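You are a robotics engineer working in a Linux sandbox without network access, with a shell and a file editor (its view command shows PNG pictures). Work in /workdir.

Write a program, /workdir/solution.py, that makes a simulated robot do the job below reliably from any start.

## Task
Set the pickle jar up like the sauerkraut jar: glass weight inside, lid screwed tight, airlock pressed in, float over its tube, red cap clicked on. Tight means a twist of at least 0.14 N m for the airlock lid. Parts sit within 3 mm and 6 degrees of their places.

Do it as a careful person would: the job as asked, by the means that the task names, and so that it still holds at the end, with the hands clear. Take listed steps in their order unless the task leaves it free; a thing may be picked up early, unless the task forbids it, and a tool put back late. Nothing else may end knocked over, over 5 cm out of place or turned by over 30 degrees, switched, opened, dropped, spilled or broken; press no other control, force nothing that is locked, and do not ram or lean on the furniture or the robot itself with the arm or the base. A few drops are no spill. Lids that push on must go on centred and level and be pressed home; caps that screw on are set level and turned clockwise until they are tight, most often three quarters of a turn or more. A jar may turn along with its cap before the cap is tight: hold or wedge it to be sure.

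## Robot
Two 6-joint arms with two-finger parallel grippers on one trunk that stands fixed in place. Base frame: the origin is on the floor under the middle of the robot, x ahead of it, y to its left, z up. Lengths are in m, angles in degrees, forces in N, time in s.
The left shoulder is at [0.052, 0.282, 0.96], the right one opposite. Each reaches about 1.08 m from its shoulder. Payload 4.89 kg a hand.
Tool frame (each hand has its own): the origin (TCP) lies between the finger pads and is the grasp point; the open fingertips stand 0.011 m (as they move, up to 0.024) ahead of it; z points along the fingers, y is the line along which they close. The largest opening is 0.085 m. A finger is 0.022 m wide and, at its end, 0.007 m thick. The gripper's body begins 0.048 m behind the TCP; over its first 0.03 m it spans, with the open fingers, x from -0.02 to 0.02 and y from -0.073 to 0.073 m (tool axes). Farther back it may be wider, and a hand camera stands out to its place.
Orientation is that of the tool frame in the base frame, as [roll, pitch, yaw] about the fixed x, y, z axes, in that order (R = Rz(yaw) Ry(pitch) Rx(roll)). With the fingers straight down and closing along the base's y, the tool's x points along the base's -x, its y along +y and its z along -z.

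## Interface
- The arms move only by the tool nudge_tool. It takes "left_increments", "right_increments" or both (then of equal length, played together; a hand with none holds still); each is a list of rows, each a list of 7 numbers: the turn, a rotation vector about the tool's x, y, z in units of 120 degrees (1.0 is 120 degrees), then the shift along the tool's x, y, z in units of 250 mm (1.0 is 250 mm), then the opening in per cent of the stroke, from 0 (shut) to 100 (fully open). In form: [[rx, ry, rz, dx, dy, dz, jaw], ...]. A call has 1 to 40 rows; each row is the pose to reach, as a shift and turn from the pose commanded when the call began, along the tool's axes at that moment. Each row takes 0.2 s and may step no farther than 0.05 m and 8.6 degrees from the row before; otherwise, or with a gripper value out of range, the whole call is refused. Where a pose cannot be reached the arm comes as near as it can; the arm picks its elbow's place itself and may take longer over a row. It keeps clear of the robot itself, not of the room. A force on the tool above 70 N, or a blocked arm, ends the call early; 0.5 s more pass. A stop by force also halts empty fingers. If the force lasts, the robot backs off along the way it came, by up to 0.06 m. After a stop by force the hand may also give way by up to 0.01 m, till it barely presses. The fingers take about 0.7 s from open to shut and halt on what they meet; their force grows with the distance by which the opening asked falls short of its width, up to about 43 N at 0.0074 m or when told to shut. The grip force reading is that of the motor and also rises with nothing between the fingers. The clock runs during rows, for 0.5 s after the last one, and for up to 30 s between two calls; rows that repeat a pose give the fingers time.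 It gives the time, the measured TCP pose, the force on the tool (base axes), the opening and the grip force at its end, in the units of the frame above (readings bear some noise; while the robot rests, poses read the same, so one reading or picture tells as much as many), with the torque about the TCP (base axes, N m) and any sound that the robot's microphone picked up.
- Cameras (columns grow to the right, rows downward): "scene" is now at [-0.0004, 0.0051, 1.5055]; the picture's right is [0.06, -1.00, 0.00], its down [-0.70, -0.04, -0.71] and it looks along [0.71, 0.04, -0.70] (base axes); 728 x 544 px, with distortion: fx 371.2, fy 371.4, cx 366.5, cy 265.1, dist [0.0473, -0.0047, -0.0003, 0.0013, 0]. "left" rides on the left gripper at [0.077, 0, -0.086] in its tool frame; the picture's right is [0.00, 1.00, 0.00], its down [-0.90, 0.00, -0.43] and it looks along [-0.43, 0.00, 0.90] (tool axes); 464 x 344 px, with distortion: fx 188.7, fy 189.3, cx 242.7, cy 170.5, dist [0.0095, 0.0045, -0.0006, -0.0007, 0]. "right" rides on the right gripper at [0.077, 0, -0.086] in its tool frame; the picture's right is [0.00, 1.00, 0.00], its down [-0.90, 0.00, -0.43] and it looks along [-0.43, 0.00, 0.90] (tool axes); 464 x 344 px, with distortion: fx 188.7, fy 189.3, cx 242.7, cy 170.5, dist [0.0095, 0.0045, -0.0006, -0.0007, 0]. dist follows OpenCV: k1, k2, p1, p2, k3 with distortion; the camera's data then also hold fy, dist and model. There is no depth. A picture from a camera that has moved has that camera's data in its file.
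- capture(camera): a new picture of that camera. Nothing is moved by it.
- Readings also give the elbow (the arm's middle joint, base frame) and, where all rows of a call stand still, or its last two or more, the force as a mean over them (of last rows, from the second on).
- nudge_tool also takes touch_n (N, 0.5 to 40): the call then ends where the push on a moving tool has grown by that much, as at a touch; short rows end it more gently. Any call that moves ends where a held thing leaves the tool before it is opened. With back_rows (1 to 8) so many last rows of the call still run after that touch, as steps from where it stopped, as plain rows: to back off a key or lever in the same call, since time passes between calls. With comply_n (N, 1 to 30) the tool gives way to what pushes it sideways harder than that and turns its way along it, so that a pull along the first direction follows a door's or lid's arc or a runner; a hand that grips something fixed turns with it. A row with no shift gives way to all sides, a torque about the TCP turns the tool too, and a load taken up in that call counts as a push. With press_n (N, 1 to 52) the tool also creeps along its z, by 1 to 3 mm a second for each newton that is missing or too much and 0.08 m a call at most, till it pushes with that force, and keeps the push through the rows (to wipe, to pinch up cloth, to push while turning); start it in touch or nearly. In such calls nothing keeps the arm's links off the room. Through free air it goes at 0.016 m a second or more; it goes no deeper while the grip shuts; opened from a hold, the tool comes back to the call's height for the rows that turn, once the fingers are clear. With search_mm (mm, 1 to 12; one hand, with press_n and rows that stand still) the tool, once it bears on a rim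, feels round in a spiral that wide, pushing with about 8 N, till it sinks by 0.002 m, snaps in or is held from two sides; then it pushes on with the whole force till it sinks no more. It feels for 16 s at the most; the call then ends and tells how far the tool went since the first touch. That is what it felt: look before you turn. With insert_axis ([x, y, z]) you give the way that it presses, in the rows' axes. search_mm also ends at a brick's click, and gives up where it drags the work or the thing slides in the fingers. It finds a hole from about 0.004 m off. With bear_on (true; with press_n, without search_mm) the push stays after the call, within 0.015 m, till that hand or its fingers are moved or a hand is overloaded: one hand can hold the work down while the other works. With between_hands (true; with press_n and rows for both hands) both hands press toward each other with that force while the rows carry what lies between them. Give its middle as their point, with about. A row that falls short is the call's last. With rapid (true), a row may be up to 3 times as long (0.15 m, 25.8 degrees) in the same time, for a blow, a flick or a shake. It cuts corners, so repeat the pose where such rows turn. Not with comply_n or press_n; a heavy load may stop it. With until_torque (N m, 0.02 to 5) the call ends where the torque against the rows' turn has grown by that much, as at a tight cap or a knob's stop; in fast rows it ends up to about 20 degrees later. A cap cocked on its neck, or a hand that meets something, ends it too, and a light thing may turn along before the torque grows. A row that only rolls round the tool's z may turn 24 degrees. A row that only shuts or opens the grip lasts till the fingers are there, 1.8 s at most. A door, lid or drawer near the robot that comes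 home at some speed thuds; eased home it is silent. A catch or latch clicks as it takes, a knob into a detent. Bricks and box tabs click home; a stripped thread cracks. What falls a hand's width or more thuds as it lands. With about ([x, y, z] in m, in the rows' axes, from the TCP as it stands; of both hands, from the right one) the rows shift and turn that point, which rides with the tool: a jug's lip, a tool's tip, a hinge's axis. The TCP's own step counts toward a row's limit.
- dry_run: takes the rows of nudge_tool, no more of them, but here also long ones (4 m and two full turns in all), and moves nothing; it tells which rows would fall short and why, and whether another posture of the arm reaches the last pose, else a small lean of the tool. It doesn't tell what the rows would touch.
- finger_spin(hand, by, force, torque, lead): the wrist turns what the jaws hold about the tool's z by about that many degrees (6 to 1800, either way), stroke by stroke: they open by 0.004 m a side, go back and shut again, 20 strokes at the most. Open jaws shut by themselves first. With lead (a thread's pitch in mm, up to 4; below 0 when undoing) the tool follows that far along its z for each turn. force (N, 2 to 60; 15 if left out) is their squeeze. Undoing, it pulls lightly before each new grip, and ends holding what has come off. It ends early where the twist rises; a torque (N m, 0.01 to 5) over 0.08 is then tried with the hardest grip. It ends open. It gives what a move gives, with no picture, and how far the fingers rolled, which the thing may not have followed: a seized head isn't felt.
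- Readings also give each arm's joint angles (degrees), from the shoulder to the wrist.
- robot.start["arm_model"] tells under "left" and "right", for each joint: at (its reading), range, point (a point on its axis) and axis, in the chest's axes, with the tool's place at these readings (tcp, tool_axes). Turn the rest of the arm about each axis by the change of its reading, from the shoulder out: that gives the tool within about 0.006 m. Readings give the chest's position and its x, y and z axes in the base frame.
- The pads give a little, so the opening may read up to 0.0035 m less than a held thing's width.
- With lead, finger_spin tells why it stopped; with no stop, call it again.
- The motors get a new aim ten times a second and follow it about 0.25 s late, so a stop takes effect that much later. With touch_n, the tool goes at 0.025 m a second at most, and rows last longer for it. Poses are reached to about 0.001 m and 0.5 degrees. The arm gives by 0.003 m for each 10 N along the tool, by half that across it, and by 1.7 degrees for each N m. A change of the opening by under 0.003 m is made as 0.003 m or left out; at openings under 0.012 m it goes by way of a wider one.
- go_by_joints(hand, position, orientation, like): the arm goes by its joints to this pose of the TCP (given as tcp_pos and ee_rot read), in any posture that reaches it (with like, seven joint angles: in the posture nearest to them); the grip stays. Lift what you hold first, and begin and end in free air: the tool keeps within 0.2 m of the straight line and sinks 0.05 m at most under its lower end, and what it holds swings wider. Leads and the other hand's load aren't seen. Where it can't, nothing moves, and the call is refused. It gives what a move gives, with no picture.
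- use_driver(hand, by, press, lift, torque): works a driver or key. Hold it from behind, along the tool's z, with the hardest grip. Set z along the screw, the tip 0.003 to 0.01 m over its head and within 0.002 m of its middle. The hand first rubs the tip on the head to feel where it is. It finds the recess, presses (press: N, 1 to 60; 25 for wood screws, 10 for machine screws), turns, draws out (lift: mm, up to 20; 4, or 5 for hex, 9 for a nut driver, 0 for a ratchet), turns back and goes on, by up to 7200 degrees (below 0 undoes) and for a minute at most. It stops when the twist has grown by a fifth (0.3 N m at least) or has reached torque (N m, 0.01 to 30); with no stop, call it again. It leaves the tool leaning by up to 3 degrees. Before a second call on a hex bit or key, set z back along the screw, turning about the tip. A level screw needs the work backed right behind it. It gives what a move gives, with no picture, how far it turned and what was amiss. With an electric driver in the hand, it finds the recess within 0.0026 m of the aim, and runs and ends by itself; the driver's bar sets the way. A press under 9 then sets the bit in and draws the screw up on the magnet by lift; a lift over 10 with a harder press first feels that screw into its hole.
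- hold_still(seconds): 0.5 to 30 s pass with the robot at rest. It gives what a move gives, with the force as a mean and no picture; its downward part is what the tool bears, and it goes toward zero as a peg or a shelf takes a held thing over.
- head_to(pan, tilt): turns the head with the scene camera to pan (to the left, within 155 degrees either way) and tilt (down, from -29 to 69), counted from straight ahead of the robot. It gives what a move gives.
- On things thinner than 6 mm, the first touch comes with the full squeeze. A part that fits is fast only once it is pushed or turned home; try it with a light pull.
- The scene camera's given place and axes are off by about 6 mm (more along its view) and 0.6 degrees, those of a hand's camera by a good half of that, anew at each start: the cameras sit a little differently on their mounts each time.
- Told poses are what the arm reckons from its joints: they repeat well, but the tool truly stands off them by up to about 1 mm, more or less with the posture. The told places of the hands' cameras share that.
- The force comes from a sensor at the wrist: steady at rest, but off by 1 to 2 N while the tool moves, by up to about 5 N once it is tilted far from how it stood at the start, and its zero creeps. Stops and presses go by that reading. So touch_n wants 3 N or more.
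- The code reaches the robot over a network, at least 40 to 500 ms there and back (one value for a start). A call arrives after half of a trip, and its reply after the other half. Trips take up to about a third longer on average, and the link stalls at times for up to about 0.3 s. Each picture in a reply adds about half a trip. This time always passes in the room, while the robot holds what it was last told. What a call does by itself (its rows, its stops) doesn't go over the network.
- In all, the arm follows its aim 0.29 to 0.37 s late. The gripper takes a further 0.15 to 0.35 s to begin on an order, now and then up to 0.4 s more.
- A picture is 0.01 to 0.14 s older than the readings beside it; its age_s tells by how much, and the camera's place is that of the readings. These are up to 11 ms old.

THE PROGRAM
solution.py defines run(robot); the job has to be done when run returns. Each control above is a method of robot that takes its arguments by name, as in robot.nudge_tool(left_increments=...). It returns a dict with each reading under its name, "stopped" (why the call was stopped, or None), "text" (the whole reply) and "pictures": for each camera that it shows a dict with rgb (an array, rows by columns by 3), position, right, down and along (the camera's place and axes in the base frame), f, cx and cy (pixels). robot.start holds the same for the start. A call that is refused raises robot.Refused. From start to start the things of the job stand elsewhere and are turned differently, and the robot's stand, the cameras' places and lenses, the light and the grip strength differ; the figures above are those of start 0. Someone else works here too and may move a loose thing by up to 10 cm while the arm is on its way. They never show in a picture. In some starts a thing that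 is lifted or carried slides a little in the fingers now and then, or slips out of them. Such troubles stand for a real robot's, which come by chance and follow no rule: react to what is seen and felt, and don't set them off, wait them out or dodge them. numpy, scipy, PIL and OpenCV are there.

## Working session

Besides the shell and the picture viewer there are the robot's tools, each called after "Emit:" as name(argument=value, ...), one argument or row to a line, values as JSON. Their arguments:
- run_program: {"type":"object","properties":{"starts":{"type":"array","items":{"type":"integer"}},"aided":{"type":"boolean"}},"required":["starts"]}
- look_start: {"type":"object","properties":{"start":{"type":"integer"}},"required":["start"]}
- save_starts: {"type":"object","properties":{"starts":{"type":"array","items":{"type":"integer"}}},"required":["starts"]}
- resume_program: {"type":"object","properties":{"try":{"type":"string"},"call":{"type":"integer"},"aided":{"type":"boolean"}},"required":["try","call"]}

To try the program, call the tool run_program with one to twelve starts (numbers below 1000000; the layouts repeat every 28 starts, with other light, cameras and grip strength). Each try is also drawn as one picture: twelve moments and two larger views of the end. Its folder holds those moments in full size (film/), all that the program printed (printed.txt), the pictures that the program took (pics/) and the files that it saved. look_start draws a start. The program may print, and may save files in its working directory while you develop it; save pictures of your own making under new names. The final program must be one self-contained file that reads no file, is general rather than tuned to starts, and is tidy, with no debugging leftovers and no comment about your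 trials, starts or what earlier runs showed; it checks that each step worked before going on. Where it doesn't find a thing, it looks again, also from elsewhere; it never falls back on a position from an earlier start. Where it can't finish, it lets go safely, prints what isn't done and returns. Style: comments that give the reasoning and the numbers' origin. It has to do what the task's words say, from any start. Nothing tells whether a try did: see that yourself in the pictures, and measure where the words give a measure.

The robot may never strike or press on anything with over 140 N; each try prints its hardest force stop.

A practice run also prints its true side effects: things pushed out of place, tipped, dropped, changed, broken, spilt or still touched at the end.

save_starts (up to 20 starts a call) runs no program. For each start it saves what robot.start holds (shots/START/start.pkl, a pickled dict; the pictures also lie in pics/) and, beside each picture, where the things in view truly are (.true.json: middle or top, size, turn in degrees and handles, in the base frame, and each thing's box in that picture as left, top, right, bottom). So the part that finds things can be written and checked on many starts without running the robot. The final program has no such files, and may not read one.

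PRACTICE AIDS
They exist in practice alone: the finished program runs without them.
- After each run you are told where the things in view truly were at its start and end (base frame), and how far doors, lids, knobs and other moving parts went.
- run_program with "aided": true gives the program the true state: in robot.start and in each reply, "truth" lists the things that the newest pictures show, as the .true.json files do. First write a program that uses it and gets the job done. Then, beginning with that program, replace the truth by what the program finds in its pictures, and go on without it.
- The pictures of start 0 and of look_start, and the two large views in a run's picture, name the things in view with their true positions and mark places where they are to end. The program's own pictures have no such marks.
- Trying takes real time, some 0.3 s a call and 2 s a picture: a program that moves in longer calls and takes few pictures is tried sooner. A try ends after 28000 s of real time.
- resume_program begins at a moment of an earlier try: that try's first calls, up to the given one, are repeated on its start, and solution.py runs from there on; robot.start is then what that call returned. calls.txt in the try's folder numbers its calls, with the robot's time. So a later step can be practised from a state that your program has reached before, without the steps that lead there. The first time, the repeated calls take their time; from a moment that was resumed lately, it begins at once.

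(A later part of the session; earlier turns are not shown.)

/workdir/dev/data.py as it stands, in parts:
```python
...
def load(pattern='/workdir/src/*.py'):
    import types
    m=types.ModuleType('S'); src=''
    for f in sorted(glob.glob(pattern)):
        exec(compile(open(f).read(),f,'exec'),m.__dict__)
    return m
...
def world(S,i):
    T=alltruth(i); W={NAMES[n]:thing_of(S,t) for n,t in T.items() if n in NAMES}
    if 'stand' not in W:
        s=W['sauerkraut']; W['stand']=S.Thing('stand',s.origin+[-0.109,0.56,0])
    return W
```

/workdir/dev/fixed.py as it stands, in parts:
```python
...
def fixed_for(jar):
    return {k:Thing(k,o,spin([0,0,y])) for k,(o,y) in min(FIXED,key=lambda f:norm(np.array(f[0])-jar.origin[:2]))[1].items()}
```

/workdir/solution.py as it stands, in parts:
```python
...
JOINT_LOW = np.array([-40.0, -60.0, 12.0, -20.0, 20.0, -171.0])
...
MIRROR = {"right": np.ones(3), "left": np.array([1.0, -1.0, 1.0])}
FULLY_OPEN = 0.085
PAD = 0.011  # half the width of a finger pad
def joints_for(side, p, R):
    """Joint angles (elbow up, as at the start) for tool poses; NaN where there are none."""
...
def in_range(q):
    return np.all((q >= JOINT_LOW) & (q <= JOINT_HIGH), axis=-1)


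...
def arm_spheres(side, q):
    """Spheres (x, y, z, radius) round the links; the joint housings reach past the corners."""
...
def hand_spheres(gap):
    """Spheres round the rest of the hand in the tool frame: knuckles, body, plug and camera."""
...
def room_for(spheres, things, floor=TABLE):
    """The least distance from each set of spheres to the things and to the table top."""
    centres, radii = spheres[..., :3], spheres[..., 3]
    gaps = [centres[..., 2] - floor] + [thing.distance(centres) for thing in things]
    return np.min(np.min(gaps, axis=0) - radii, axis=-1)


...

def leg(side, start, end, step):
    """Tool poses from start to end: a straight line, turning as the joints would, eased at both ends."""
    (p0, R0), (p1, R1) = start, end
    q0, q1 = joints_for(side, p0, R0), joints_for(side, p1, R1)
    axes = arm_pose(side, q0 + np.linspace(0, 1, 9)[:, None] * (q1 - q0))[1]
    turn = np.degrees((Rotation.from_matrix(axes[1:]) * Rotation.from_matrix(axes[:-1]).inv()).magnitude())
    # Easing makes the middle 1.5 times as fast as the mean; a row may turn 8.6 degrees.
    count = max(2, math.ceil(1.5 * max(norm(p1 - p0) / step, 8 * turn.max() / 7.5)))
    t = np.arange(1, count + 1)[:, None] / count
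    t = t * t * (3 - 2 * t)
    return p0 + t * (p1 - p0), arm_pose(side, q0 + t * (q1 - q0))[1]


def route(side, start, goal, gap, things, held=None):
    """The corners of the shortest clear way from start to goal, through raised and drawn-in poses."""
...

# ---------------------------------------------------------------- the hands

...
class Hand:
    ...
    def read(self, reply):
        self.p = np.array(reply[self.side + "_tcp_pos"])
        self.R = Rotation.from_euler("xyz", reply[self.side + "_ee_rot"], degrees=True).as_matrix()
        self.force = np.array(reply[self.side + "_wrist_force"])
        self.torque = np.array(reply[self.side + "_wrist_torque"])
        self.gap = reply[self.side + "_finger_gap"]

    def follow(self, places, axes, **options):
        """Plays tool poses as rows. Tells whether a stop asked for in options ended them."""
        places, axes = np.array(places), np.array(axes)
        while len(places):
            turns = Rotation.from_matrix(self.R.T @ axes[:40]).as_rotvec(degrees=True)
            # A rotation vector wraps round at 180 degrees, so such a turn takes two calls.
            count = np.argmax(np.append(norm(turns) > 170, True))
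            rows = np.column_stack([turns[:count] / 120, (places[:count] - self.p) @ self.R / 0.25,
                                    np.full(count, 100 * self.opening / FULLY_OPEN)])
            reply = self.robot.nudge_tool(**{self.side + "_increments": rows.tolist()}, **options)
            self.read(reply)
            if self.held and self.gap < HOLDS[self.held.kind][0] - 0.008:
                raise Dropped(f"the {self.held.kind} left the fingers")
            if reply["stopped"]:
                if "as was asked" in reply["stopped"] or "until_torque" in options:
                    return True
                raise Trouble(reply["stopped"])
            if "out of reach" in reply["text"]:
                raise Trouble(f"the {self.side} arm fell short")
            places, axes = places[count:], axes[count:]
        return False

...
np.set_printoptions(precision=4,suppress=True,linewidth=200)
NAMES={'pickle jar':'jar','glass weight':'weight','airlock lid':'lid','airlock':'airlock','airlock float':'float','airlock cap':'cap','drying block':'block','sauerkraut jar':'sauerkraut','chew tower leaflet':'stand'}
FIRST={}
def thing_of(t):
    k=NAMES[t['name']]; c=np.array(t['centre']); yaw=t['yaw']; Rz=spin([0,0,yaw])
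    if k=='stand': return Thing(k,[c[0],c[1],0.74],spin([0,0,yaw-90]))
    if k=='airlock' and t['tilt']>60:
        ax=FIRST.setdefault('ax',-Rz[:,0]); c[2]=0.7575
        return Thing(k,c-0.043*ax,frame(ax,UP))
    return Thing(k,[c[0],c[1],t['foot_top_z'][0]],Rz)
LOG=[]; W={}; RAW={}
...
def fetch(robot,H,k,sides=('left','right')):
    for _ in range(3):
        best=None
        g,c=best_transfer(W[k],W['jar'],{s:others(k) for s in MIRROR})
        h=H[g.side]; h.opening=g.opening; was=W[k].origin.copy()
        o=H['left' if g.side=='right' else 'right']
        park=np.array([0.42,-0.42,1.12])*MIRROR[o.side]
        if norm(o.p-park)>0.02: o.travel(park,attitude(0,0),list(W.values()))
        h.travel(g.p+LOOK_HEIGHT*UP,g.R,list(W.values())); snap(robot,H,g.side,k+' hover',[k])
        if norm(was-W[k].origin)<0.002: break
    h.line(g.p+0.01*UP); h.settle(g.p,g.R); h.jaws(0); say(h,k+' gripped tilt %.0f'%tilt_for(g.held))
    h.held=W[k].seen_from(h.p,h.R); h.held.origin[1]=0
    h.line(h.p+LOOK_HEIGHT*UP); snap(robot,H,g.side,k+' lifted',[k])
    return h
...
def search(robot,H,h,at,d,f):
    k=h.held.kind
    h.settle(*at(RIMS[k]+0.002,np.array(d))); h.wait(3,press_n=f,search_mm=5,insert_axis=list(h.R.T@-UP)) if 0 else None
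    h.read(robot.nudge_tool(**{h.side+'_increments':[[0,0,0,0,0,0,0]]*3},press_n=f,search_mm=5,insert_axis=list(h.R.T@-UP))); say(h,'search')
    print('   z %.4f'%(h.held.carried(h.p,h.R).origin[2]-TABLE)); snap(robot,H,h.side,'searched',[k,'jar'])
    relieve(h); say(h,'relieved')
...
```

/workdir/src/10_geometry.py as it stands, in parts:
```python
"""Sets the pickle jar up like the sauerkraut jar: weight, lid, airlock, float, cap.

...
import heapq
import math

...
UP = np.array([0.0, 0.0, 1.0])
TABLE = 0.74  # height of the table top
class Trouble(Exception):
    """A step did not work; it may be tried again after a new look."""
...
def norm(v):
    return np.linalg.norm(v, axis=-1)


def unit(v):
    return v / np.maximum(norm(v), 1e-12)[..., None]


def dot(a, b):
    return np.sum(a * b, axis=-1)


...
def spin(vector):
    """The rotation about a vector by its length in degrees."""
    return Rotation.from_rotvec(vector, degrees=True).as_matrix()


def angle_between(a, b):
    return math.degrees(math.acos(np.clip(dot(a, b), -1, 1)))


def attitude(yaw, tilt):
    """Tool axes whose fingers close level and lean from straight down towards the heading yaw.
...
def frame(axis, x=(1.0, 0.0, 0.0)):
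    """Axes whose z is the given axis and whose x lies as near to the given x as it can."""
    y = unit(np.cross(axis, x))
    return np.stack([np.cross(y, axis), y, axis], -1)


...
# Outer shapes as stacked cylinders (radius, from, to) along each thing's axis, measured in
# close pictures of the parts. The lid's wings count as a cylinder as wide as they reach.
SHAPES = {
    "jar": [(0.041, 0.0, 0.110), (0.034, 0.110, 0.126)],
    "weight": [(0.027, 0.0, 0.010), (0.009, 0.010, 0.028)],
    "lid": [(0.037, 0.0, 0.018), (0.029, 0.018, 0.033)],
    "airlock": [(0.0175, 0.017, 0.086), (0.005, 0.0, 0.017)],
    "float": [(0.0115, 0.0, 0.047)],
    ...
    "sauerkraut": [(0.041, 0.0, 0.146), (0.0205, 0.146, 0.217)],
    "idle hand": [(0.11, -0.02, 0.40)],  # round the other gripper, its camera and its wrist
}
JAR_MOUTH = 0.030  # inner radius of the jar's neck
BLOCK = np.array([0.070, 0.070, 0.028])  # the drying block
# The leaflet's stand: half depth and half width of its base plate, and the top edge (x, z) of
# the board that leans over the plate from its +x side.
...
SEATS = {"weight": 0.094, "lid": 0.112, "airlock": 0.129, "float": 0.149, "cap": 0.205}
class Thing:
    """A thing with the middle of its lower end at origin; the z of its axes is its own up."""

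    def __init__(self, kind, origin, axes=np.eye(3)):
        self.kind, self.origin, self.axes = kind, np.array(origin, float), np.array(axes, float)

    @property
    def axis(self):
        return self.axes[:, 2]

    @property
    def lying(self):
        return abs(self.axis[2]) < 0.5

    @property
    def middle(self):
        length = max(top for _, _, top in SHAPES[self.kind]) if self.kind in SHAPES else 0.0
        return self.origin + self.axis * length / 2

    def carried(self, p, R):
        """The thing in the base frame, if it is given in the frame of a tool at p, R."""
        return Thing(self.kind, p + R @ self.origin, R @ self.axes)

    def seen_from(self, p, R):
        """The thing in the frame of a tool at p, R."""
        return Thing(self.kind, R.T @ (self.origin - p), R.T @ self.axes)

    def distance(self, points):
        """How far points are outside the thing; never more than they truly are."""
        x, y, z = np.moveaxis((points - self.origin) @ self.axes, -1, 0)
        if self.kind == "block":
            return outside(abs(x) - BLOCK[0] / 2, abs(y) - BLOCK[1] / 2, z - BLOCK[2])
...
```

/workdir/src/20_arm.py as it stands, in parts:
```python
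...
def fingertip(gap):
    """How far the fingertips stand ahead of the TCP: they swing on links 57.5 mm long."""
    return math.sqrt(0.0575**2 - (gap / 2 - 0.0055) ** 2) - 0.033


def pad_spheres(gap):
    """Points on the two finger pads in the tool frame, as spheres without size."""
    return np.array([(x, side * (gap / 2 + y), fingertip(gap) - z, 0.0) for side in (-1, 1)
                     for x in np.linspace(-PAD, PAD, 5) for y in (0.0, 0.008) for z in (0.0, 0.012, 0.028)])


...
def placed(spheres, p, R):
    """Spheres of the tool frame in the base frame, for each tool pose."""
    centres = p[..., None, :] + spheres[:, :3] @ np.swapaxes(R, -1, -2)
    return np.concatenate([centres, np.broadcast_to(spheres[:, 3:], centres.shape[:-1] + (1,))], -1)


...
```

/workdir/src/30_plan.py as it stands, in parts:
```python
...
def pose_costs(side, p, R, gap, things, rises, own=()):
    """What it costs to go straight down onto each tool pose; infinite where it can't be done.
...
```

```bash
cd /workdir && cat > dev/t_relay.py <<'E'
import sys,time; sys.path.insert(0,'dev')
from data import *
S=load('/workdir/src/[1-4]0_*.py')
for i in (2,9,10,13,14,15,17,18,19,20,23,24):
    W=world(S,i); jar=W['jar']
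    for k in ('weight','lid'): W[k]=S.Thing(k,jar.origin+S.SEATS[k]*S.UP)
    a=W['airlock']; th=[t for n,t in W.items() if n!='airlock']
    print(i,end=': ')
    for level,width in ((0.004,0.010),(0.012,0.035),(0.018,0.035),(0.025,0.035),(0.035,0.035),(0.05,0.035),(0.065,0.035),(0.078,0.035),(0.088,0.035)):
        best=(np.inf,)
        centre=np.array([0,0,S.fingertip(width)-S.PAD]); axes=S.frame(a.axis,S.UP)
        for tilt in (s*t for t in (50,60,75,90,105,120,135) for s in (1,-1)):
            R=axes@S.attitude(np.array([0,10,-10,20,-20])+(180 if tilt>0 else 0),tilt)
            outward=-S.unit(R[...,2]-S.dot(R[...,2],a.axis)[:,None]*a.axis)
            p=a.origin+level*a.axis-R@centre
            low=S.placed(S.pad_spheres(width+0.006),p,R)[...,2].min(-1)
            shift=np.maximum(S.TABLE+0.0025-low,0)/outward[:,2]
            keep=shift<0.007
            if not keep.any(): continue
            p=(p+shift[:,None]*outward)[keep];R=R[keep]
            for side in S.MIRROR:
                for play,d in ((0.016,0),(0.010,0.3),(0.006,1.0)):
                    c=S.pose_costs(side,p,R,width+play,th,(0,0.015,0.035,0.055),[a])+d+4*abs(R[:,2,1])+0.6*(R[:,2,2]+1)
                    if c.min()<best[0]: best=(c.min(),side[0],tilt,play)
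        print(f'{level*1000:.0f}:'+('-' if len(best)==1 else f'{best[0]:.1f}{best[1]}{best[2]}/{best[3]*1000:.0f}'),end='  ')
    print()
E
python3 dev/t_relay.py
```

```text
2: 4:2.0r-90/10  12:-  18:-  25:-  35:-  50:3.3r-90/6  65:1.9r-90/10  78:0.2r-75/16  88:0.1r-90/16  
9: 4:0.1l-105/16  12:0.1l-90/16  18:0.4l-75/16  25:1.1l-120/16  35:1.6l-105/16  50:1.6r90/16  65:1.6r90/16  78:1.5l-75/16  88:1.0l-60/16  
10: 4:0.6l105/16  12:0.9l105/16  18:1.0l105/16  25:1.0l120/16  35:0.9l120/16  50:1.0l120/16  65:1.2l120/16  78:1.2l120/16  88:1.3l135/16  
13: 4:0.5r-75/16  12:1.4r-75/16  18:3.2r-60/10  25:-  35:-  50:-  65:-  78:-  88:3.0r-90/6  
14: 4:1.0r105/10  12:-  18:-  25:-  35:-  50:-  65:1.7r90/16  78:0.2r90/16  88:0.3r90/16  
15: 4:0.6r-90/16  12:4.8r50/10  18:-  25:-  35:-  50:-  65:-  78:-  88:-  
17: 4:0.2r-75/16  12:0.2l-90/16  18:0.3l-90/16  25:0.6l-90/16  35:-  50:-  65:-  78:-  88:-  
18: 4:0.1l105/16  12:0.1l105/16  18:0.1l105/16  25:0.1l105/16  35:0.1l105/16  50:0.2l120/16  65:0.2l120/16  78:0.5l120/16  88:-  
19: 4:-  12:-  18:-  25:-  35:-  50:2.0r-90/10  65:0.7r-75/16  78:0.2r-75/16  88:0.1r-75/16  
20: 4:0.6r-105/16  12:3.6r-90/6  18:4.5r-90/6  25:-  35:-  50:-  65:-  78:-  88:-  
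23: 4:0.7r105/16  12:4.4r90/6  18:-  25:-  35:-  50:-  65:-  78:-  88:5.2r135/10  
24: 4:3.8r-75/6  12:-  18:-  25:-  35:-  50:-  65:4.4r-90/6  78:2.9r90/6  88:1.9r90/10  
```

```bash
cd /workdir && cat > src/30_plan.py <<'E'
# ---------------------------------------------------------------- planning

# For each part: its width where it is held, and the lowest level on it that a finger may reach
# while it stands upright. That is over the weight's disc, over the table for lid and cap, and
# high on the float so that most of it can go into the airlock before it is let go.
HOLDS = {"weight": (0.018, 0.013), "lid": (0.074, 0.003), "airlock": (0.035, 0.045),
         "float": (0.023, 0.034), "cap": (0.041, 0.0015)}
# Height over the table of the rim that each part has to pass on its way to its seat.
RIMS = {"weight": 0.126, "lid": 0.126, "airlock": 0.146, "float": 0.215, "cap": 0.214}
FLOAT_DROP = 0.184  # the float is let go here: over the tube's end, the fingers 3 mm over the rim
HOVER = 0.020  # a part waits this far over its rim for a last look
LOOK_HEIGHT = 0.055  # the open hand waits this far over its grip for a last look
RELEASE = 0.008  # how much wider than a part the fingers open to let it go
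HEADINGS = np.arange(-180.0, 180.0, 10.0)


class Grip:
    """One way to take a part: hand, tool pose, the part's width there and the opening on the way."""

    def __init__(self, side, p, R, width, opening, thing, cost):
        self.side, self.p, self.R, self.width, self.opening = side, p, R, width, opening
        self.thing, self.held, self.cost = thing, thing.seen_from(p, R), cost

    def onto(self, thing):
        """The tool pose of the same grip on the part at another place on the table."""
        turn = spin((thing.heading - self.thing.heading) * UP) if thing.lying else np.eye(3)
        return thing.middle + turn @ (self.p - self.thing.middle), turn @ self.R


def tilt_for(held):
    """The tool's tilt at which the part that it holds stands upright."""
    return math.degrees(math.atan2(-held.axis[0], -held.axis[2]))


def corner_drop(tilt):
    """How far a pad's lowest corner lies under the middle of its square end."""
    return PAD * (abs(math.cos(math.radians(tilt))) + abs(math.sin(math.radians(tilt))))


def pose_costs(side, p, R, gap, things, rises, own=()):
    """What it costs to go straight down onto each tool pose; infinite where it can't be done.

    The pads need 1.5 mm beside other things and the hand 6 mm, as places are known to about
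    1 mm; the links need 12 mm, as their model is rough. More room than that is cheaper, and so
    are a bent elbow and a bent wrist. The things in own are those that the pads work on.
    """
    raised = p[:, None] + np.array(rises)[:, None] * UP
    q = joints_for(side, raised, R[:, None])
    costs = np.full(len(p), np.inf)
    ok = in_range(q).all(-1)
    if not ok.any():
        return costs
    raised, q, R = raised[ok], q[ok], R[ok, None]
    pads = room_for(placed(pad_spheres(gap), raised, R), things, floor=-np.inf).min(-1) - 0.0015
    hand = placed(hand_spheres(gap), raised, R)
    body = np.minimum(room_for(hand, things) - 0.006, room_for(hand, own, floor=-np.inf) + 0.002).min(-1)
    links = room_for(arm_spheres(side, q), [*things, *own]).min(-1) - 0.012
    cost = (3 * np.exp(-pads / 0.003) + 1.5 * np.exp(-body / 0.006) + 1.5 * np.exp(-links / 0.012)
            + np.exp(-(q[..., 2].min(-1) - JOINT_LOW[2]) / 10) + (abs(q[:, 0, 4] - 90) / 70) ** 2
            + 0.3 * (q[:, 0, 5] / 170) ** 2)
    costs[ok] = np.where(np.min([pads, body, links], axis=0) > 0, cost, np.inf)
    return costs


def upright_grips(thing, tilt, headings=HEADINGS):
    """Tool poses that take a standing part as low as the fingers may.

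    The part's axis runs through the middle of the pads' square ends, which gives a long line
    of contact at any tilt.
    """
    width, lowest = HOLDS[thing.kind]
    R = attitude(headings, tilt)
    return thing.origin + (lowest + corner_drop(tilt)) * UP - (fingertip(width) - PAD) * R[..., 2], R


def lying_grips(thing, tilt, level, width):
    """Tool poses that take a part on its side at a level of its axis, rolled a little if need be."""
    R = frame(thing.axis, UP) @ attitude(np.array([0, 10, -10, 20, -20]) + (180 if tilt > 0 else 0), tilt)
    p = thing.origin + level * thing.axis - (fingertip(width) - PAD) * R[..., 2]
    outward = -unit(R[..., 2] - dot(R[..., 2], thing.axis)[:, None] * thing.axis)
    low = placed(pad_spheres(width + 0.006), p, R)[..., 2].min(-1)
    shift = np.maximum(TABLE + 0.0025 - low, 0) / outward[:, 2]
    keep = shift < 0.007  # farther out, the pads would miss the part's widest line
    return (p + shift[:, None] * outward)[keep], R[keep]


def grip_families(thing, to_seat):
    """Width and tool poses of each way to hold a part, be it to seat it or only to move it."""
    width, lowest = HOLDS[thing.kind]
    if not thing.lying:
        return [(width, *upright_grips(thing, tilt)) for tilt in (0, 12, -12, 24, -24, 36, -36, -48)]
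    families = []
    for tilt in (sign * t for t in ((40, 50, 60, 75, 90) if to_seat else (60, 75, 90, 105, 120)) for sign in (1, -1)):
        if thing.kind != "airlock":
            holds = [(lowest + corner_drop(tilt) if to_seat else thing.length / 2, width)]
        elif to_seat:
            holds = [(level, width) for level in (0.040, 0.050, 0.060, 0.070, 0.078)]
        else:  # hard by the drying block, only an end or the stem can be got at
            holds = [(level, width) for level in (0.022, 0.035, 0.050, 0.065, 0.080)]
            holds.append((0.013 - corner_drop(tilt), STEM))
        families += [(across, *lying_grips(thing, tilt, level, across)) for level, across in holds]
    return families


def grips(thing, side, things, to_seat):
    """The cheapest grip of each family for one hand."""
    for width, p, R in grip_families(thing, to_seat):
        options = []
        # Narrower jaws fit between things but leave less room for error about the part.
        for play, dearer in ((0.016, 0.0), (0.010, 0.3), (0.006, 1.0)):
            opening = min(width + play, FULLY_OPEN)
            costs = pose_costs(side, p, R, opening, things, (0, 0.015, 0.035, LOOK_HEIGHT), [thing])
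            costs += dearer + 4 * abs(R[:, 2, 1]) + 0.6 * (R[:, 2, 2] + 1)
            if np.isfinite(costs).any():
                best = np.argmin(costs)
                options.append(Grip(side, p[best], R[best], width, opening, thing, costs[best]))
        if options:
            grip = min(options, key=lambda option: option.cost)
            if thing.kind == "airlock":  # held near its middle, it pivots least in the fingers
                grip.cost += min(1.0, ((grip.held.origin @ grip.held.axis + 0.045) / 0.03) ** 2)
            yield grip


def seat_pose(held, origin, heading):
    """Tool poses at which the held part stands upright with its lower end at origin."""
    R = attitude(heading, tilt_for(held))
    return origin - R @ held.origin, R


def split_stack(jar, things):
    """The things that are not on the jar's axis, and those that are."""
    stack = [thing for thing in things if norm((thing.origin - jar.origin)[:2]) < 0.01]
    return [thing for thing in things if thing not in stack], stack


def seat_costs(held, side, jar, things):
    """What it costs to bring the held part down onto the jar, for each of HEADINGS."""
    kind, tilt = held.kind, tilt_for(held)
    if abs(tilt) > 95:
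        return np.full(len(HEADINGS), np.inf)
    lowest = FLOAT_DROP if kind == "float" else SEATS[kind]
    travel = RIMS[kind] + HOVER - lowest
    p, R = seat_pose(held, jar.origin + lowest * UP, HEADINGS)
    others, stack = split_stack(jar, things)
    costs = pose_costs(side, p, R, HOLDS[kind][0] + RELEASE, others, (0, travel / 2, travel + 0.01), stack)
    return costs + (tilt / 70) ** 2


def best_transfer(thing, jar, around):
    """The cheapest grip from which the same hand can seat the part, or None.

    around holds, for each side, the other things that are in that hand's way.
    """
    options = [grip for side in MIRROR for grip in grips(thing, side, around[side], True)]
    for grip in options:
        grip.cost += seat_costs(grip.held, grip.side, jar, around[grip.side]).min()
    return min((grip for grip in options if np.isfinite(grip.cost)), key=lambda grip: grip.cost, default=None)


def best_move(grip, spots, jar, around):
    """Where to lay a part down again so that it can be taken well; spots are free, the best first."""
    best, least = None, np.inf
    for spot in spots:
        for turn in (0, 45, -45, 90, -90, 135, -135, 180) if grip.thing.lying else (0,):
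            there = grip.thing.moved(spot, turn)
            p, R = grip.onto(there)
            cost = pose_costs(grip.side, p[None], R[None], grip.opening, around[grip.side], (0, LOOK_HEIGHT))[0]
            onward = best_transfer(there, jar, around) if cost < least else None
            if onward and cost + onward.cost < least:
                best, least = there, cost + onward.cost
        if least < 2.0:  # as good as a part that lies well from the start
            break
    return best, least


def best_stroke(lid, around):
    """Hand, tilt and first and last heading of the longest easy clockwise turn of the lid on the jar."""
    best, most = None, -np.inf
    for side in MIRROR:
        others, stack = split_stack(lid, around[side])
        for tilt in (0, 12, -12, 24, -24):
            p, R = upright_grips(lid, tilt, HEADINGS[::-1])
            easy = pose_costs(side, p, R, FULLY_OPEN, others, (-0.006, 0.02, 0.04), stack) < 2.5
            roll = joints_for(side, p, R)[:, 5]
            for first in np.flatnonzero(easy):
                run = (first + np.arange(len(easy))) % len(easy)
                jumps = np.abs(np.diff(roll[run], prepend=roll[first])) > 45  # the wrist's stop
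                sweep = 10 * (np.argmax(np.append(~easy[run] | jumps, True)) - 1)
                if sweep >= 30 and min(sweep, 240) - 4 * abs(tilt) > most:
                    heading = HEADINGS[::-1][first]
                    best, most = (side, tilt, heading, heading - sweep), min(sweep, 240) - 4 * abs(tilt)
    if best is None:
        raise Trouble("neither hand has room to turn the lid")
    return best


E
git -C /workdir status >/dev/null 2>&1; python3 - <<'E'
old=open('/workdir/solution.py').read()
a=old.index('def leg('); b=old.index('# ---------------------------------------------------------------- the hands')
open('/workdir/src/30_plan.py','a').write(old[a:b])
s=open('/workdir/src/10_geometry.py').read()
s=s.replace('''    @property
    def middle(self):
        length = max(top for _, _, top in SHAPES[self.kind]) if self.kind in SHAPES else 0.0
        return self.origin + self.axis * length / 2
''','''    @property
    def heading(self):
        """Where its top points while it lies on its side."""
        return math.degrees(math.atan2(self.axis[1], self.axis[0]))

    @property
    def length(self):
        return max(top for _, _, top in SHAPES[self.kind]) if self.kind in SHAPES else 0.0

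    @property
    def middle(self):
        return self.origin + self.axis * self.length / 2

    def moved(self, spot, turn=0.0):
        """The thing turned about the vertical and with its middle over another spot (x, y)."""
        R = spin(turn * UP)
        return Thing(self.kind, [*spot[:2], self.middle[2]] + R @ (self.origin - self.middle), R @ self.axes)
''')
s=s.replace('''JAR_MOUTH = 0.030  # inner radius of the jar's neck
''','''JAR_MOUTH = 0.030  # inner radius of the jar's neck
STEM = 0.009  # width of the airlock's stem
''')
open('/workdir/src/10_geometry.py','w').write(s)
E
cat > dev/t_plan.py <<'E'
import sys,time; sys.path.insert(0,'dev')
from data import *
S=load('/workdir/src/[1-4]0_*.py')
for i in range(28):
    W=world(S,i); jar=W['jar']; line=f'{i:2d} '
    t0=time.time()
    for k in ('weight','lid','airlock','float','cap'):
        th=[t for n,t in W.items() if n!=k]; A={s:th for s in S.MIRROR}
        if k=='airlock':
            g=S.best_transfer(W[k],jar,A)
            line+=f'| {k[:3]} '+(f'{g.side[0]} t{S.tilt_for(g.held):4.0f} o{(g.opening-g.width)*1000:2.0f} c{g.cost:4.1f} ' if g else 'NONE              ')
            if not g or g.cost>2.6:
                g=min((g for s in S.MIRROR for g in S.grips(W[k],s,th,False)),key=lambda g:g.cost)
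                sk=W['sauerkraut']; X,Y=np.meshgrid(np.arange(-0.34,0.1,0.02),np.arange(-0.04,0.5,0.02))
                P=sk.origin+np.stack([X.ravel(),Y.ravel(),0*X.ravel()+0.017],-1)@(S.spin([0,0,-45 if i==9 else 0])).T
                clear=np.min([t.distance(P) for t in th],0)
                rank=-3*np.minimum(clear,0.11)+0.5*S.norm(P-W[k].middle)+3*np.maximum(P[:,0]-0.8,0)
                sp=[]
                for j in np.argsort(rank):
                    if clear[j]>0.06 and all(S.norm(P[j]-q)>0.08 for q in sp): sp.append(P[j])
                there,c=S.best_move(g,sp[:4],jar,A)
                line+=f'relay {g.side[0]} w{g.width} c{g.cost:.1f} -> {there.middle[:2].round(2) if there else None} turn {(there.heading-W[k].heading+180)%360-180 if there else 0:.0f} c{c:.1f}'
        W[k]=S.Thing(k,jar.origin+S.SEATS[k]*S.UP)
        if k=='lid': line+=str([x if isinstance(x,str) else int(x) for x in S.best_stroke(W[k],A)])
    print(line,f'{time.time()-t0:.1f}s')
E
python3 dev/t_plan.py
```

```text
 0 ['left', 0, 150, -180]| air r t  50 o16 c 1.0  1.5s
 1 ['right', 0, 170, -150]| air r t  60 o16 c 1.3  1.2s
 2 ['left', 0, 150, -180]| air r t  50 o16 c 2.2  1.3s
 3 ['left', 0, 150, -180]| air l t  75 o16 c 1.5  0.8s
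 4 ['right', 0, 170, -140]| air r t -50 o16 c 2.5  1.1s
 5 ['right', 0, 170, -140]| air r t  60 o16 c 1.9  0.7s
 6 ['left', 12, 70, -90]| air l t  60 o16 c 1.0  1.2s
 7 ['left', 0, 100, -180]| air r t  50 o16 c 1.1  1.8s
 8 ['left', 0, 160, -170]| air l t  60 o16 c 0.9  1.2s
 9 ['right', 0, 170, -140]| air r t  60 o16 c 3.4 relay l w0.009 c1.1 -> [0.63 0.2 ] turn -90 c1.0 12.8s
10 ['left', 0, 160, -180]| air l t  90 o16 c 5.8 relay l w0.035 c1.0 -> [0.79 0.3 ] turn 45 c1.1 4.8s
11 ['right', 0, 170, -140]| air l t  75 o16 c 1.6  1.1s
12 ['left', 0, 150, -180]| air r t  50 o16 c 0.9  1.1s
13 ['left', 0, 150, -90]| air l t  40 o 6 c 7.5 relay r w0.009 c1.4 -> [ 0.69 -0.11] turn 45 c1.1 11.2s
14 ['left', 0, 150, -180]| air r t  90 o16 c 3.0 relay r w0.035 c1.2 -> [ 0.65 -0.07] turn 0 c0.8 8.1s
15 ['right', 0, 170, -130]| air NONE              relay r w0.009 c1.4 -> [0.78 0.  ] turn 45 c1.1 8.3s
16 ['left', 0, 160, -170]| air r t  60 o16 c 1.0  0.8s
17 ['left', 0, 170, -160]| air NONE              relay l w0.035 c1.0 -> [0.79 0.19] turn 45 c1.1 6.2s
18 ['left', 0, 170, -170]| air NONE              relay l w0.035 c0.2 -> [0.75 0.35] turn 90 c1.2 4.1s
19 ['right', 0, 170, -130]| air r t -50 o16 c 2.1  0.9s
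20 ['right', 0, 170, -150]| air NONE              relay r w0.009 c1.5 -> [0.71 0.09] turn 45 c1.2 4.4s
21 ['right', 0, 170, -130]| air l t  75 o16 c 1.8  1.0s
22 ['left', 0, 150, -180]| air r t  75 o16 c 1.4  0.9s
23 ['left', 0, 150, -180]| air NONE              relay r w0.009 c1.5 -> [0.75 0.17] turn -45 c1.0 2.4s
24 ['right', 0, 170, -150]| air l t  75 o 6 c 5.6 relay r w0.035 c3.8 -> [0.8  0.07] turn -45 c1.3 6.2s
25 ['left', 0, 160, -170]| air l t  60 o16 c 1.2  1.4s
26 ['right', 0, 170, -140]| air r t  50 o16 c 0.9  1.8s
27 ['left', 0, 150, -180]| air r t  60 o16 c 2.3  1.6s
```

```bash
cd /workdir && cat > src/40_hand.py <<'E'
# ---------------------------------------------------------------- the hands

class Hand:
    """One arm: its latest readings, the part it holds (in the tool frame) and its basic moves."""

    def __init__(self, robot, side):
        self.robot, self.side = robot, side
        self.held, self.width, self.snapped = None, 0.0, False
        self.read(robot.start)
        self.opening = min(self.gap, FULLY_OPEN)
        self.unloaded = self.force, self.torque

    def read(self, reply):
        self.p = np.array(reply[self.side + "_tcp_pos"])
        self.R = Rotation.from_euler("xyz", reply[self.side + "_ee_rot"], degrees=True).as_matrix()
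        self.force = np.array(reply[self.side + "_wrist_force"])
        self.torque = np.array(reply[self.side + "_wrist_torque"])
        self.gap = reply[self.side + "_finger_gap"]

    @property
    def part(self):
        """The held part in the base frame."""
        return self.held.carried(self.p, self.R)

    @property
    def push(self):
        """The force with which the tool bears down, since tare."""
        return self.force[2] - self.unloaded[0][2]

    def twist(self, centre):
        """The torque against a clockwise turn about the vertical through centre, since tare."""
        force, torque = self.force - self.unloaded[0], self.torque - self.unloaded[1]
        return (torque + np.cross(self.p - centre, force))[2]

    def tare(self):
        """Takes the wrist's zero, which changes with the tool's tilt and with time."""
        self.wait()
        self.unloaded = self.force, self.torque

    def follow(self, places, axes, **options):
        """Plays tool poses as rows. Tells whether a stop asked for in options ended them."""
        places, axes = np.array(places), np.array(axes)
        while len(places):
            turns = Rotation.from_matrix(self.R.T @ axes[:40]).as_rotvec(degrees=True)
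            # A rotation vector wraps round at 180 degrees, so such a turn takes two calls.
            count = np.argmax(np.append(norm(turns) > 170, True))
            rows = np.column_stack([turns[:count] / 120, (places[:count] - self.p) @ self.R / 0.25,
                                    np.full(count, 100 * self.opening / FULLY_OPEN)])
            reply = self.robot.nudge_tool(**{self.side + "_increments": rows.tolist()}, **options)
            self.read(reply)
            self.snapped |= bool(re.search(r"heard:.*(snap|click)", reply["text"]))
            stop = reply["stopped"]
            if self.held and self.gap < self.width - 0.005:
                raise Trouble(f"the {self.held.kind} left the fingers")
            if stop and "as was asked" in stop:
                return True
            if stop or "out of reach" in reply["text"]:
                raise Trouble(stop or f"the {self.side} arm fell short")
            places, axes = places[count:], axes[count:]
        return False

    def line(self, p, R=None, step=0.015, **options):
        """Goes straight to a pose close by, in rows of at most step."""
        turn = np.zeros(3) if R is None else Rotation.from_matrix(R @ self.R.T).as_rotvec(degrees=True)
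        count = max(1, math.ceil(max(norm(p - self.p) / step, norm(turn) / 5)))
        t = np.arange(1, count + 1)[:, None] / count
        return self.follow(self.p + t * (p - self.p), spin(t * turn) @ self.R, **options)

    def settle(self, p, R):
        """Goes to a pose close by and takes out most of what the arm misses it by."""
        for _ in range(3):
            self.line(p, R)
            if norm(p - self.p) < 0.0004 and abs(R - self.R).max() < 0.005:
                break

    def wait(self, rows=3):
        """Stands still, which also gives the force as a mean."""
        self.follow([self.p] * rows, [self.R] * rows)

    def jaws(self, opening):
        self.opening = opening
        self.wait()

    def travel(self, p, R, things):
        step = 0.025 if self.held else 0.045
        for corner in route(self.side, (self.p, self.R), (p, R), max(self.gap, self.opening), things, self.held):
            self.follow(*leg(self.side, (self.p, self.R), corner, step))

    def lower(self, p, R):
        """Goes down to a pose until it touches something; 4 N is clear of the reading's error."""
        return self.line(p, R, step=0.003, touch_n=4)

    def press(self, most):
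        """Bears down harder and harder until a snap is heard, the force is reached or the tool sinks on.

        The arm's give turns each 4 mm asked for into about 7 N, and a part that slides in the
        fingers can't run away under such steps.
        """
        self.snapped, start = False, self.p[2]
        for _ in range(14):
            if self.snapped or self.push > most or start - self.p[2] > 0.005:
                break
            self.follow([self.p - 0.004 * UP] * 3, [self.R] * 3)
        reached = self.push
        self.relieve()
        return reached

    def relieve(self):
        """Takes the push off, so that the tool won't jump when the fingers open."""
        for _ in range(8):
            if self.push < 2.5:
                break
            self.follow([self.p + 0.00045 * self.push * UP] * 3, [self.R] * 3)

    def let_go(self, rise=LOOK_HEIGHT):
        """Opens a little wider than the part and goes straight up."""
        self.held = None
        self.jaws(min(self.width + RELEASE, FULLY_OPEN))
        self.line(self.p + rise * UP)


E
sed -i 's/^import math$/import math\nimport re/' src/10_geometry.py
cat > src/70_job.py <<'E'
# ---------------------------------------------------------------- the job

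PARK = np.array([0.42, -0.42, 1.12])  # of the right hand: out of the other's way and the head's view
DEAR = 2.6  # a transfer that costs more is too cramped; the part is laid down elsewhere first


def probes(spacing):
    """Level offsets on a hexagonal net, from the middle outward."""
    net = [spacing * np.array([i + j / 2, j * math.sqrt(3) / 2, 0]) for i in range(-2, 3) for j in range(-2, 3)
           if abs(i + j) <= 2]
    return sorted(net, key=lambda d: (round(norm(d) / spacing, 1), math.atan2(d[1], d[0])))


class Job:
    """What is known of the table, and the steps of the work."""

    def __init__(self, robot):
        self.robot = robot
        self.hands = {side: Hand(robot, side) for side in MIRROR}
        self.things = {}

    def around(self, *but):
        """For each hand, the things in its way."""
        things = [thing for kind, thing in self.things.items() if kind not in but]
        return {side: things + [Thing("idle hand", PARK * MIRROR[other])]
                for side, other in (("left", "right"), ("right", "left"))}

    def park(self, hand):
        if norm(hand.p - PARK * MIRROR[hand.side]) > 0.01:
            hand.travel(PARK * MIRROR[hand.side], attitude(0, 0), list(self.things.values()))

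    def turn_to(self, side):
        """One hand works at a time; the other is parked."""
        self.park(self.hands["left" if side == "right" else "right"])
        return self.hands[side]

    # ---- taking and laying down

    def take(self, kind, choose):
        """Picks a part up with the grip that choose() gives; None if it gives none."""
        for _ in range(4):
            grip = choose()
            if grip is None:
                return None
            hand = self.turn_to(grip.side)
            hand.opening = grip.opening
            hand.travel(grip.p + LOOK_HEIGHT * UP, grip.R, self.around()[grip.side])
            seen = self.look_at(hand, kind)
            if norm(seen.origin - grip.thing.origin) < 0.005 and angle_between(seen.axis, grip.thing.axis) < 6:
                break
        else:
            raise Trouble(f"the {kind} keeps moving")
        p, R = grip.onto(seen)
        hand.settle(p + (LOOK_HEIGHT - 0.005) * UP, R)
        if hand.lower(p + 0.002 * UP, R):
            raise Trouble(f"the fingers met something on their way to the {kind}")
        hand.settle(p, R)
        self.close_on(hand, kind, grip.width)
        del self.things[kind]
        hand.line(hand.p + 0.03 * UP, step=0.008)
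        self.look_in_hand(hand)
        return hand

    def close_on(self, hand, kind, width):
        hand.jaws(0)
        if abs(hand.gap - width) > 0.003:
            raise Trouble(f"the fingers did not close on the {kind}")
        hand.held, hand.width = self.things[kind].seen_from(hand.p, hand.R), hand.gap
        hand.held.origin[1] -= hand.held.middle[1]  # the fingers centre it between them

    def fetch(self, kind):
        """Takes a part so that it can be seated, after laying it down elsewhere if need be."""
        def to_seat():
            grip = best_transfer(self.things[kind], self.things["jar"], self.around(kind))
            return grip if grip and (grip.cost < DEAR or moves) else None

        for moves in range(3):
            hand = self.take(kind, to_seat)
            if hand:
                return hand
            self.move(kind)
        raise Trouble(f"the {kind} can't be taken so that it reaches the jar")

    def move(self, kind):
        """Lays a part down at a free spot, turned so that it can be taken well."""
        chosen = []

        def to_move():
            thing, around = self.things[kind], self.around(kind)
            options = [grip for side in MIRROR for grip in grips(thing, side, around[side], False)]
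            for grip in sorted(options, key=lambda option: option.cost)[:3]:
                there = best_move(grip, self.free_spots(thing), self.things["jar"], around)[0]
                if there:
                    chosen[:] = grip.onto(there)
                    return grip
            raise Trouble(f"there is no way to get at the {kind}")

        hand = self.take(kind, to_move)
        p, R = chosen
        hand.travel(p + 0.03 * UP, R, self.around()[hand.side])
        if not hand.lower(p - 0.006 * UP, R):
            raise Trouble(f"the {kind} did not meet the table")
        self.things[kind] = hand.part
        hand.let_go()
        self.look_at(hand, kind)

    # ---- seating

    def bring(self, hand):
        """Brings the held part over the jar. Gives the tool's pose for each height of the part."""
        kind = hand.held.kind
        for _ in range(4):
            around = self.around()[hand.side]
            costs = seat_costs(hand.held, hand.side, self.things["jar"], around)
            if np.isinf(costs.min()):
                raise Trouble(f"the {kind} can't reach the jar as it is held")
            heading = HEADINGS[np.argmin(costs)]

            def pose(level, offset=0.0):
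                return seat_pose(hand.held, self.things["jar"].origin + level * UP + offset, heading)

            hand.travel(*pose(RIMS[kind] + HOVER), around)
            self.look_over_jar(hand)
            p, R = pose(RIMS[kind] + HOVER)
            if norm(p - hand.p) < 0.004 and angle_between(R[:, 2], hand.R[:, 2]) < 3:
                hand.tare()
                return pose
        raise Trouble(f"the {kind} won't line up with the jar")

    def sink(self, hand, spacing):
        """Lowers the held part into its seat; where it lands on the rim, it tries close by.

        Lifting between the tries, rather than rubbing, keeps the jar from being dragged along.
        """
        kind = hand.held.kind
        pose = self.bring(hand)
        for offset in probes(spacing):
            hand.settle(*pose(RIMS[kind] + 0.003, offset))
            touched = hand.lower(*pose(SEATS[kind] - 0.006, offset))
            level = hand.part.origin[2] - TABLE
            self.note(kind, offset, level)
            if level < RIMS[kind] - 0.004:
                if not touched or level > SEATS[kind] + 0.009:
                    raise Trouble(f"the {kind} does not rest in its seat")
                self.shift_jar(hand.part.origin)
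                self.things[kind] = Thing(kind, self.things["jar"].origin + SEATS[kind] * UP)
                return
        raise Trouble(f"the {kind} finds no way in")

    def shift_jar(self, axis):
        """Notes that the jar, and all that is on it, stands on the vertical through a point."""
        for thing in split_stack(self.things["jar"], self.things.values())[1]:
            thing.origin[:2] = axis[:2]

    def put_weight(self):
        hand = self.fetch("weight")
        self.sink(hand, 0.003)
        hand.let_go()

    def put_lid(self):
        hand = self.fetch("lid")
        self.sink(hand, 0.0015)
        self.things["lid"].origin[2] = hand.part.origin[2]
        hand.let_go(0.04)

    def screw_lid(self):
        """Turns the lid clockwise, stroke by stroke, until it resists with well over 0.14 N m.

        Bearing down with 15 N wedges the jar on the table against about 0.35 N m; beyond that
        it turns along, which also spares the thread.
        """
        turned_by = 0.0
        while turned_by < 900:
            side, tilt, first, last = best_stroke(self.things["lid"], self.around())
            hand = self.turn_to(side)
            hand.opening = FULLY_OPEN
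            p, R = upright_grips(self.things["lid"], tilt, first)
            hand.travel(p + 0.04 * UP, R, self.around()[side])
            p, R = upright_grips(self.look_at(hand, "lid"), tilt, first)
            hand.settle(p + 0.035 * UP, R)
            hand.tare()
            if hand.lower(p + 0.002 * UP, R):
                raise Trouble("the fingers met the lid")
            hand.settle(p, R)
            self.close_on(hand, "lid", HOLDS["lid"][0])
            centre, left, tight = hand.part.origin, first - last, False
            while left > 5 and not tight:
                angles = np.arange(5.0, min(left, 60) + 1, 5.0)
                turns, before = spin(-angles[:, None] * UP), hand.R
                stopped = hand.follow(centre + turns @ (hand.p - centre), turns @ hand.R, press_n=15,
                                      insert_axis=(-UP @ hand.R).tolist(), until_torque=0.22)
                angle = Rotation.from_matrix(hand.R @ before.T).magnitude() * 180 / math.pi
                turned_by, left = turned_by + angle, left - angle
                tight = hand.twist(centre) > 0.2
                self.note("turn", turned_by, hand.twist(centre), hand.push, hand.part.origin[2] - TABLE, stopped)
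            hand.relieve()
            self.things["lid"].origin[2] = hand.part.origin[2]
            hand.let_go(0.04)
            if tight:
                return
        raise Trouble("the lid does not get tight")

    def press_home(self, hand, kind, opening):
        """Presses on a part's top with the fingertips; push fits take 45 N at the most."""
        top, around = self.things[kind].origin + self.things[kind].length * UP, self.around()[hand.side]
        others, stack = split_stack(self.things["jar"], around)
        options = []
        for tilt in (0, 12, -12, 24, -24):
            R = attitude(HEADINGS, tilt)
            p = top - R @ [PAD * np.sign(tilt), 0, fingertip(opening)]  # the tips' lowest edge
            costs = pose_costs(hand.side, p, R, opening, others, (-0.003, 0.03), stack) + abs(tilt) / 20
            options.append((costs.min(), p[np.argmin(costs)], R[np.argmin(costs)]))
        cost, p, R = min(options, key=lambda option: option[0])
        if np.isinf(cost):
            raise Trouble(f"there is no room to press the {kind} home")
        hand.opening = opening
        hand.travel(p + 0.03 * UP, R, around)
        hand.settle(p + 0.012 * UP, R)
        hand.tare()
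        touched = hand.lower(p - 0.004 * UP, R)
        reached = hand.press(48) if touched else 0.0
        home = abs(hand.p[2] - p[2]) < 0.003
        self.note("pressed", kind, touched, reached, hand.snapped, hand.p[2] - p[2])
        hand.line(hand.p + LOOK_HEIGHT * UP)
        if not (hand.snapped or (reached > 48 and home)):
            raise Trouble(f"the {kind} does not go home")

    def put_airlock(self):
        hand = self.fetch("airlock")
        self.sink(hand, 0.002)
        self.note("press", hand.press(45), hand.snapped)
        hand.let_go()
        if not hand.snapped:
            self.press_home(hand, "airlock", 0.026)

    def put_float(self):
        hand = self.fetch("float")
        pose = self.bring(hand)
        hand.settle(*pose(RIMS["float"] + 0.003))
        if hand.lower(*pose(FLOAT_DROP)):
            raise Trouble("the float does not pass over the tube")
        self.things["float"] = Thing("float", self.things["jar"].origin + SEATS["float"] * UP)
        hand.let_go(0.04)
        self.look_at(hand, "float")

    def put_cap(self):
        hand = self.fetch("cap")
        self.sink(hand, 0.0011)
        self.note("press", hand.press(14), hand.snapped)  # the pads slide on the cap from about 28 N
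        hand.let_go(0.03)
        if not hand.snapped:
            self.press_home(hand, "cap", 0.0)


E
cat > dev/aided.py <<'E'
import pickle,traceback
np.set_printoptions(precision=4,suppress=True,linewidth=200)
NAMES={'pickle jar':'jar','glass weight':'weight','airlock lid':'lid','airlock':'airlock','airlock float':'float','airlock cap':'cap','drying block':'block','sauerkraut jar':'sauerkraut','chew tower leaflet':'stand'}
LOG=[]
class Spy:
    def __init__(s,r): s.r=r; s.Refused=r.Refused; s.start=dict(r.start); s.last=None
    def __getattr__(s,n):
        def f(**k):
            rep=getattr(s.r,n)(**k)
            if n!='capture':
                s.last=rep
                t=' ; '.join(l for l in rep['text'].split('\n') if l.startswith(('heard','stopped')) and 'as was asked' not in l)
                if t: print('   [%.0f] %s'%(rep['t'],t[:200]))
            return rep
        return f
class Aided(Job):
    def note(self,*a): print('  ',*[round(float(x),4) if isinstance(x,float) else x for x in a])
    def snap(self,hand,tag):
        rep=self.robot.capture(camera=hand.side if hand else 'scene'); cam=hand.side if hand else 'scene'
        LOG.append(dict(tag=tag,cam=cam,pic=rep['pictures'][cam],truth=rep.get('truth'),poses={s:(h.p.copy(),h.R.copy(),h.gap) for s,h in self.hands.items()},
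            held=(hand.held.kind,hand.held.origin.copy(),hand.held.axes.copy()) if hand and hand.held else None,things={k:(t.origin.copy(),t.axes.copy()) for k,t in self.things.items()}))
        return {NAMES[t['name']]:t for t in rep['truth'] if t['name'] in NAMES}
    def thing(self,k,t):
        c=np.array(t['centre']); Rz=spin([0,0,t['yaw']])
        if k=='airlock' and t['tilt']>60:
            ax=self.things[k].axis if k in self.things else -Rz[:,0]; ax=unit(ax*[1,1,0]); c[2]=0.7575
            return Thing(k,c-0.043*ax,frame(ax,UP))
        if t['tilt']>5: raise SystemError(f'{k} is tilted {t}')
        return Thing(k,[c[0],c[1],t['foot_top_z'][0]],Rz)
    def survey(self):
        for h in self.hands.values(): self.park(h)
        T=self.snap(None,'scene')
        for k in ('jar','weight','lid','airlock','float','cap'): self.things[k]=self.thing(k,T[k])
        self.things.update(fixed_for(self.things['jar']))
    def free_spots(self,thing):
        sk=self.things['sauerkraut']; X,Y=np.meshgrid(np.arange(-0.33,0.1,0.02),np.arange(-0.03,0.5,0.02))
        P=sk.origin+np.stack([X.ravel(),Y.ravel(),0*X.ravel()+0.017],-1)@(sk.axes@spin([0,0,90])).T
        clear=np.min([t.distance(P) for t in self.things.values() if t.kind!=thing.kind],0)
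        rank=-3*np.minimum(clear,0.11)+0.5*norm(P-thing.middle)+3*np.maximum(P[:,0]-0.8,0); sp=[]
        for j in np.argsort(rank):
            if clear[j]>0.06 and all(norm(P[j]-q)>0.08 for q in sp): sp.append(P[j])
        return sp[:4]
    def look_at(self,hand,kind):
        T=self.snap(hand,'at '+kind)
        if kind not in T: T=self.snap(None,'scene')
        old=self.things[kind]; new=self.things[kind]=self.thing(kind,T[kind])
        if norm(old.origin-new.origin)>0.003: print('   MOVED',kind,new.origin-old.origin)
        return new
    def close_on(self,hand,kind,width):
        self.snap(hand,'before '+kind); print('grip',kind,hand.side,'tilt %.0f'%tilt_for(self.things[kind].seen_from(hand.p,hand.R)),'w',width)
        super().close_on(hand,kind,width)
    def slide(self,hand,T):
        k=hand.held.kind
        if k in T:
            d=hand.R.T@(T[k]['centre']-hand.part.middle); dt=T[k]['tilt']-angle_between(hand.part.axis,UP)
            if norm(d)>0.002 or abs(dt)>2: print('   SLID',k,d,'tilt %.0f'%dt)
            d[1]=0
            if norm(d)>0.0015: hand.held.origin+=d
    def look_in_hand(self,hand): self.slide(hand,self.snap(hand,'held '+hand.held.kind))
    def look_over_jar(self,hand):
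        p,R=hand.p,hand.R
        if in_range(joints_for(hand.side,p+0.05*UP,R)):
            hand.line(p+0.05*UP); self.snap(hand,'high '+hand.held.kind); hand.line(p,R)
        T=self.snap(hand,'over '+hand.held.kind); self.slide(hand,T)
        if 'jar' in T:
            d=(T['jar']['centre']-self.things['jar'].origin)[:2]
            if norm(d)>0.002: print('   JAR MOVED',d)
            self.shift_jar(np.array(T['jar']['centre']))
def run(robot):
    job=Aided(Spy(robot))
    try:
        job.survey()
        for step in (job.put_weight,job.put_lid,job.screw_lid,job.put_airlock,job.put_float,job.put_cap):
            for attempt in range(2):
                try:
                    step(); break
                except Trouble as e:
                    print('TROUBLE',step.__name__,e)
                    h=[h for h in job.hands.values() if norm(h.p-PARK*MIRROR[h.side])>0.02][0]
                    print('   hand',h.p,h.gap, h.held and h.part.origin)
                    T=job.snap(h,'trouble')
                    if h.held and h.gap>h.width-0.005: raise
                    k=step.__name__.split('_')[1]
                    h.held=None; h.jaws(0.085 if k=='lid' else 0.06); h.line(h.p+0.05*UP); T.update(job.snap(h,'trouble2'))
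                    job.park(h); T.update(job.snap(None,'scene')); print('   now',T.get(k))
                    if k=='airlock' and k not in job.things or attempt: raise
                    job.things[k]=job.thing(k,T[k])
        for h in job.hands.values():
            if norm(h.p-PARK*MIRROR[h.side])>0.02: job.snap(h,'end')
            job.park(h)
        T=job.snap(None,'scene'); print('DONE',{k:((np.array(T[k]['centre'])-T['jar']['centre'])*1000).round().astype(int).tolist()+[T[k]['tilt']] for k in SEATS if k in T})
    except Exception as e:
        print('FAILED',repr(e)[:300]); 
        if not isinstance(e,(Trouble,SystemError)): traceback.print_exc()
    pickle.dump(LOG,open('log.pkl','wb'))
E
cat src/[1-4]0_*.py src/70_job.py dev/fixed.py dev/aided.py > solution.py
```

```text
(no output)
```

Emit:
run_program(
  starts=[15],
  aided=true,
)

```text
start 15: the program ran to its end; ended at 208 s after 97 calls; force stops 0; side effects: pickle lid is still touched; picture: runs/019_start15/film.png
truly, at the start (base frame, m): pickle jar middle [0.7, 0.135, 0.803], turned 175.0 degrees; glass weight middle [0.728, 0.029, 0.754], turned 112.0 degrees; airlock float middle [0.625, -0.034, 0.763], turned 38.0 degrees; airlock lid middle [0.578, 0.191, 0.757], turned 23.0 degrees; airlock middle [0.752, -0.081, 0.757], turned -8.0 degrees; airlock cap middle [0.605, -0.137, 0.746], turned 40.0 degrees; drying block middle [0.725, -0.134, 0.754], turned -105.0 degrees; sauerkraut jar middle [0.94, -0.08, 0.849], turned -90.0 degrees
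truly, at the end (base frame, m): pickle jar middle [0.7, 0.136, 0.803], turned 174.0 degrees; glass weight middle [0.701, 0.136, 0.848], turned 81.0 degrees; airlock float middle [0.625, -0.034, 0.763], turned 38.0 degrees; airlock lid middle [0.7, 0.136, 0.869], turned -63.0 degrees; airlock middle [0.752, -0.081, 0.757], turned -8.0 degrees; airlock cap middle [0.605, -0.137, 0.746], turned 40.0 degrees; drying block middle [0.725, -0.134, 0.754], turned -105.0 degrees; sauerkraut jar middle [0.94, -0.08, 0.849], turned -90.0 degrees; chew tower leaflet middle [0.831, 0.48, 0.873], turned 90.0 degrees
grip weight right tilt 12 w 0.018
   weight [0. 0. 0.] 0.0943
grip lid left tilt 0 w 0.074
   lid [0. 0. 0.] 0.1168
grip lid right tilt 0 w 0.074
   turn 59.9001 0.0375 14.7 0.1163 False
   turn 119.8016 0.0303 15.2 0.1153 False
   turn 179.6017 0.0316 14.7 0.1148 False
   turn 239.7028 0.0435 13.6 0.1141 False
   turn 299.8029 0.0314 16.4 0.1134 False
grip lid right tilt -0 w 0.074
   turn 359.7029 0.0216 14.5 0.1121 False
   turn 419.7026 0.0319 15.2 0.1113 False
   [207] stopped in row 7 (right hand): the torque grew by the amount asked; the commanded pose is now the measured one
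TROUBLE screw_lid stopped in row 7 (right hand): the torque grew by the amount asked; the commanded pose is now the measured one
   hand [0.7007 0.1361 0.8692] 0.0736 [0.7003 0.136  0.8512]
FAILED Trouble('stopped in row 7 (right hand): the torque grew by the amount asked; the commanded pose is now the measured one')
```

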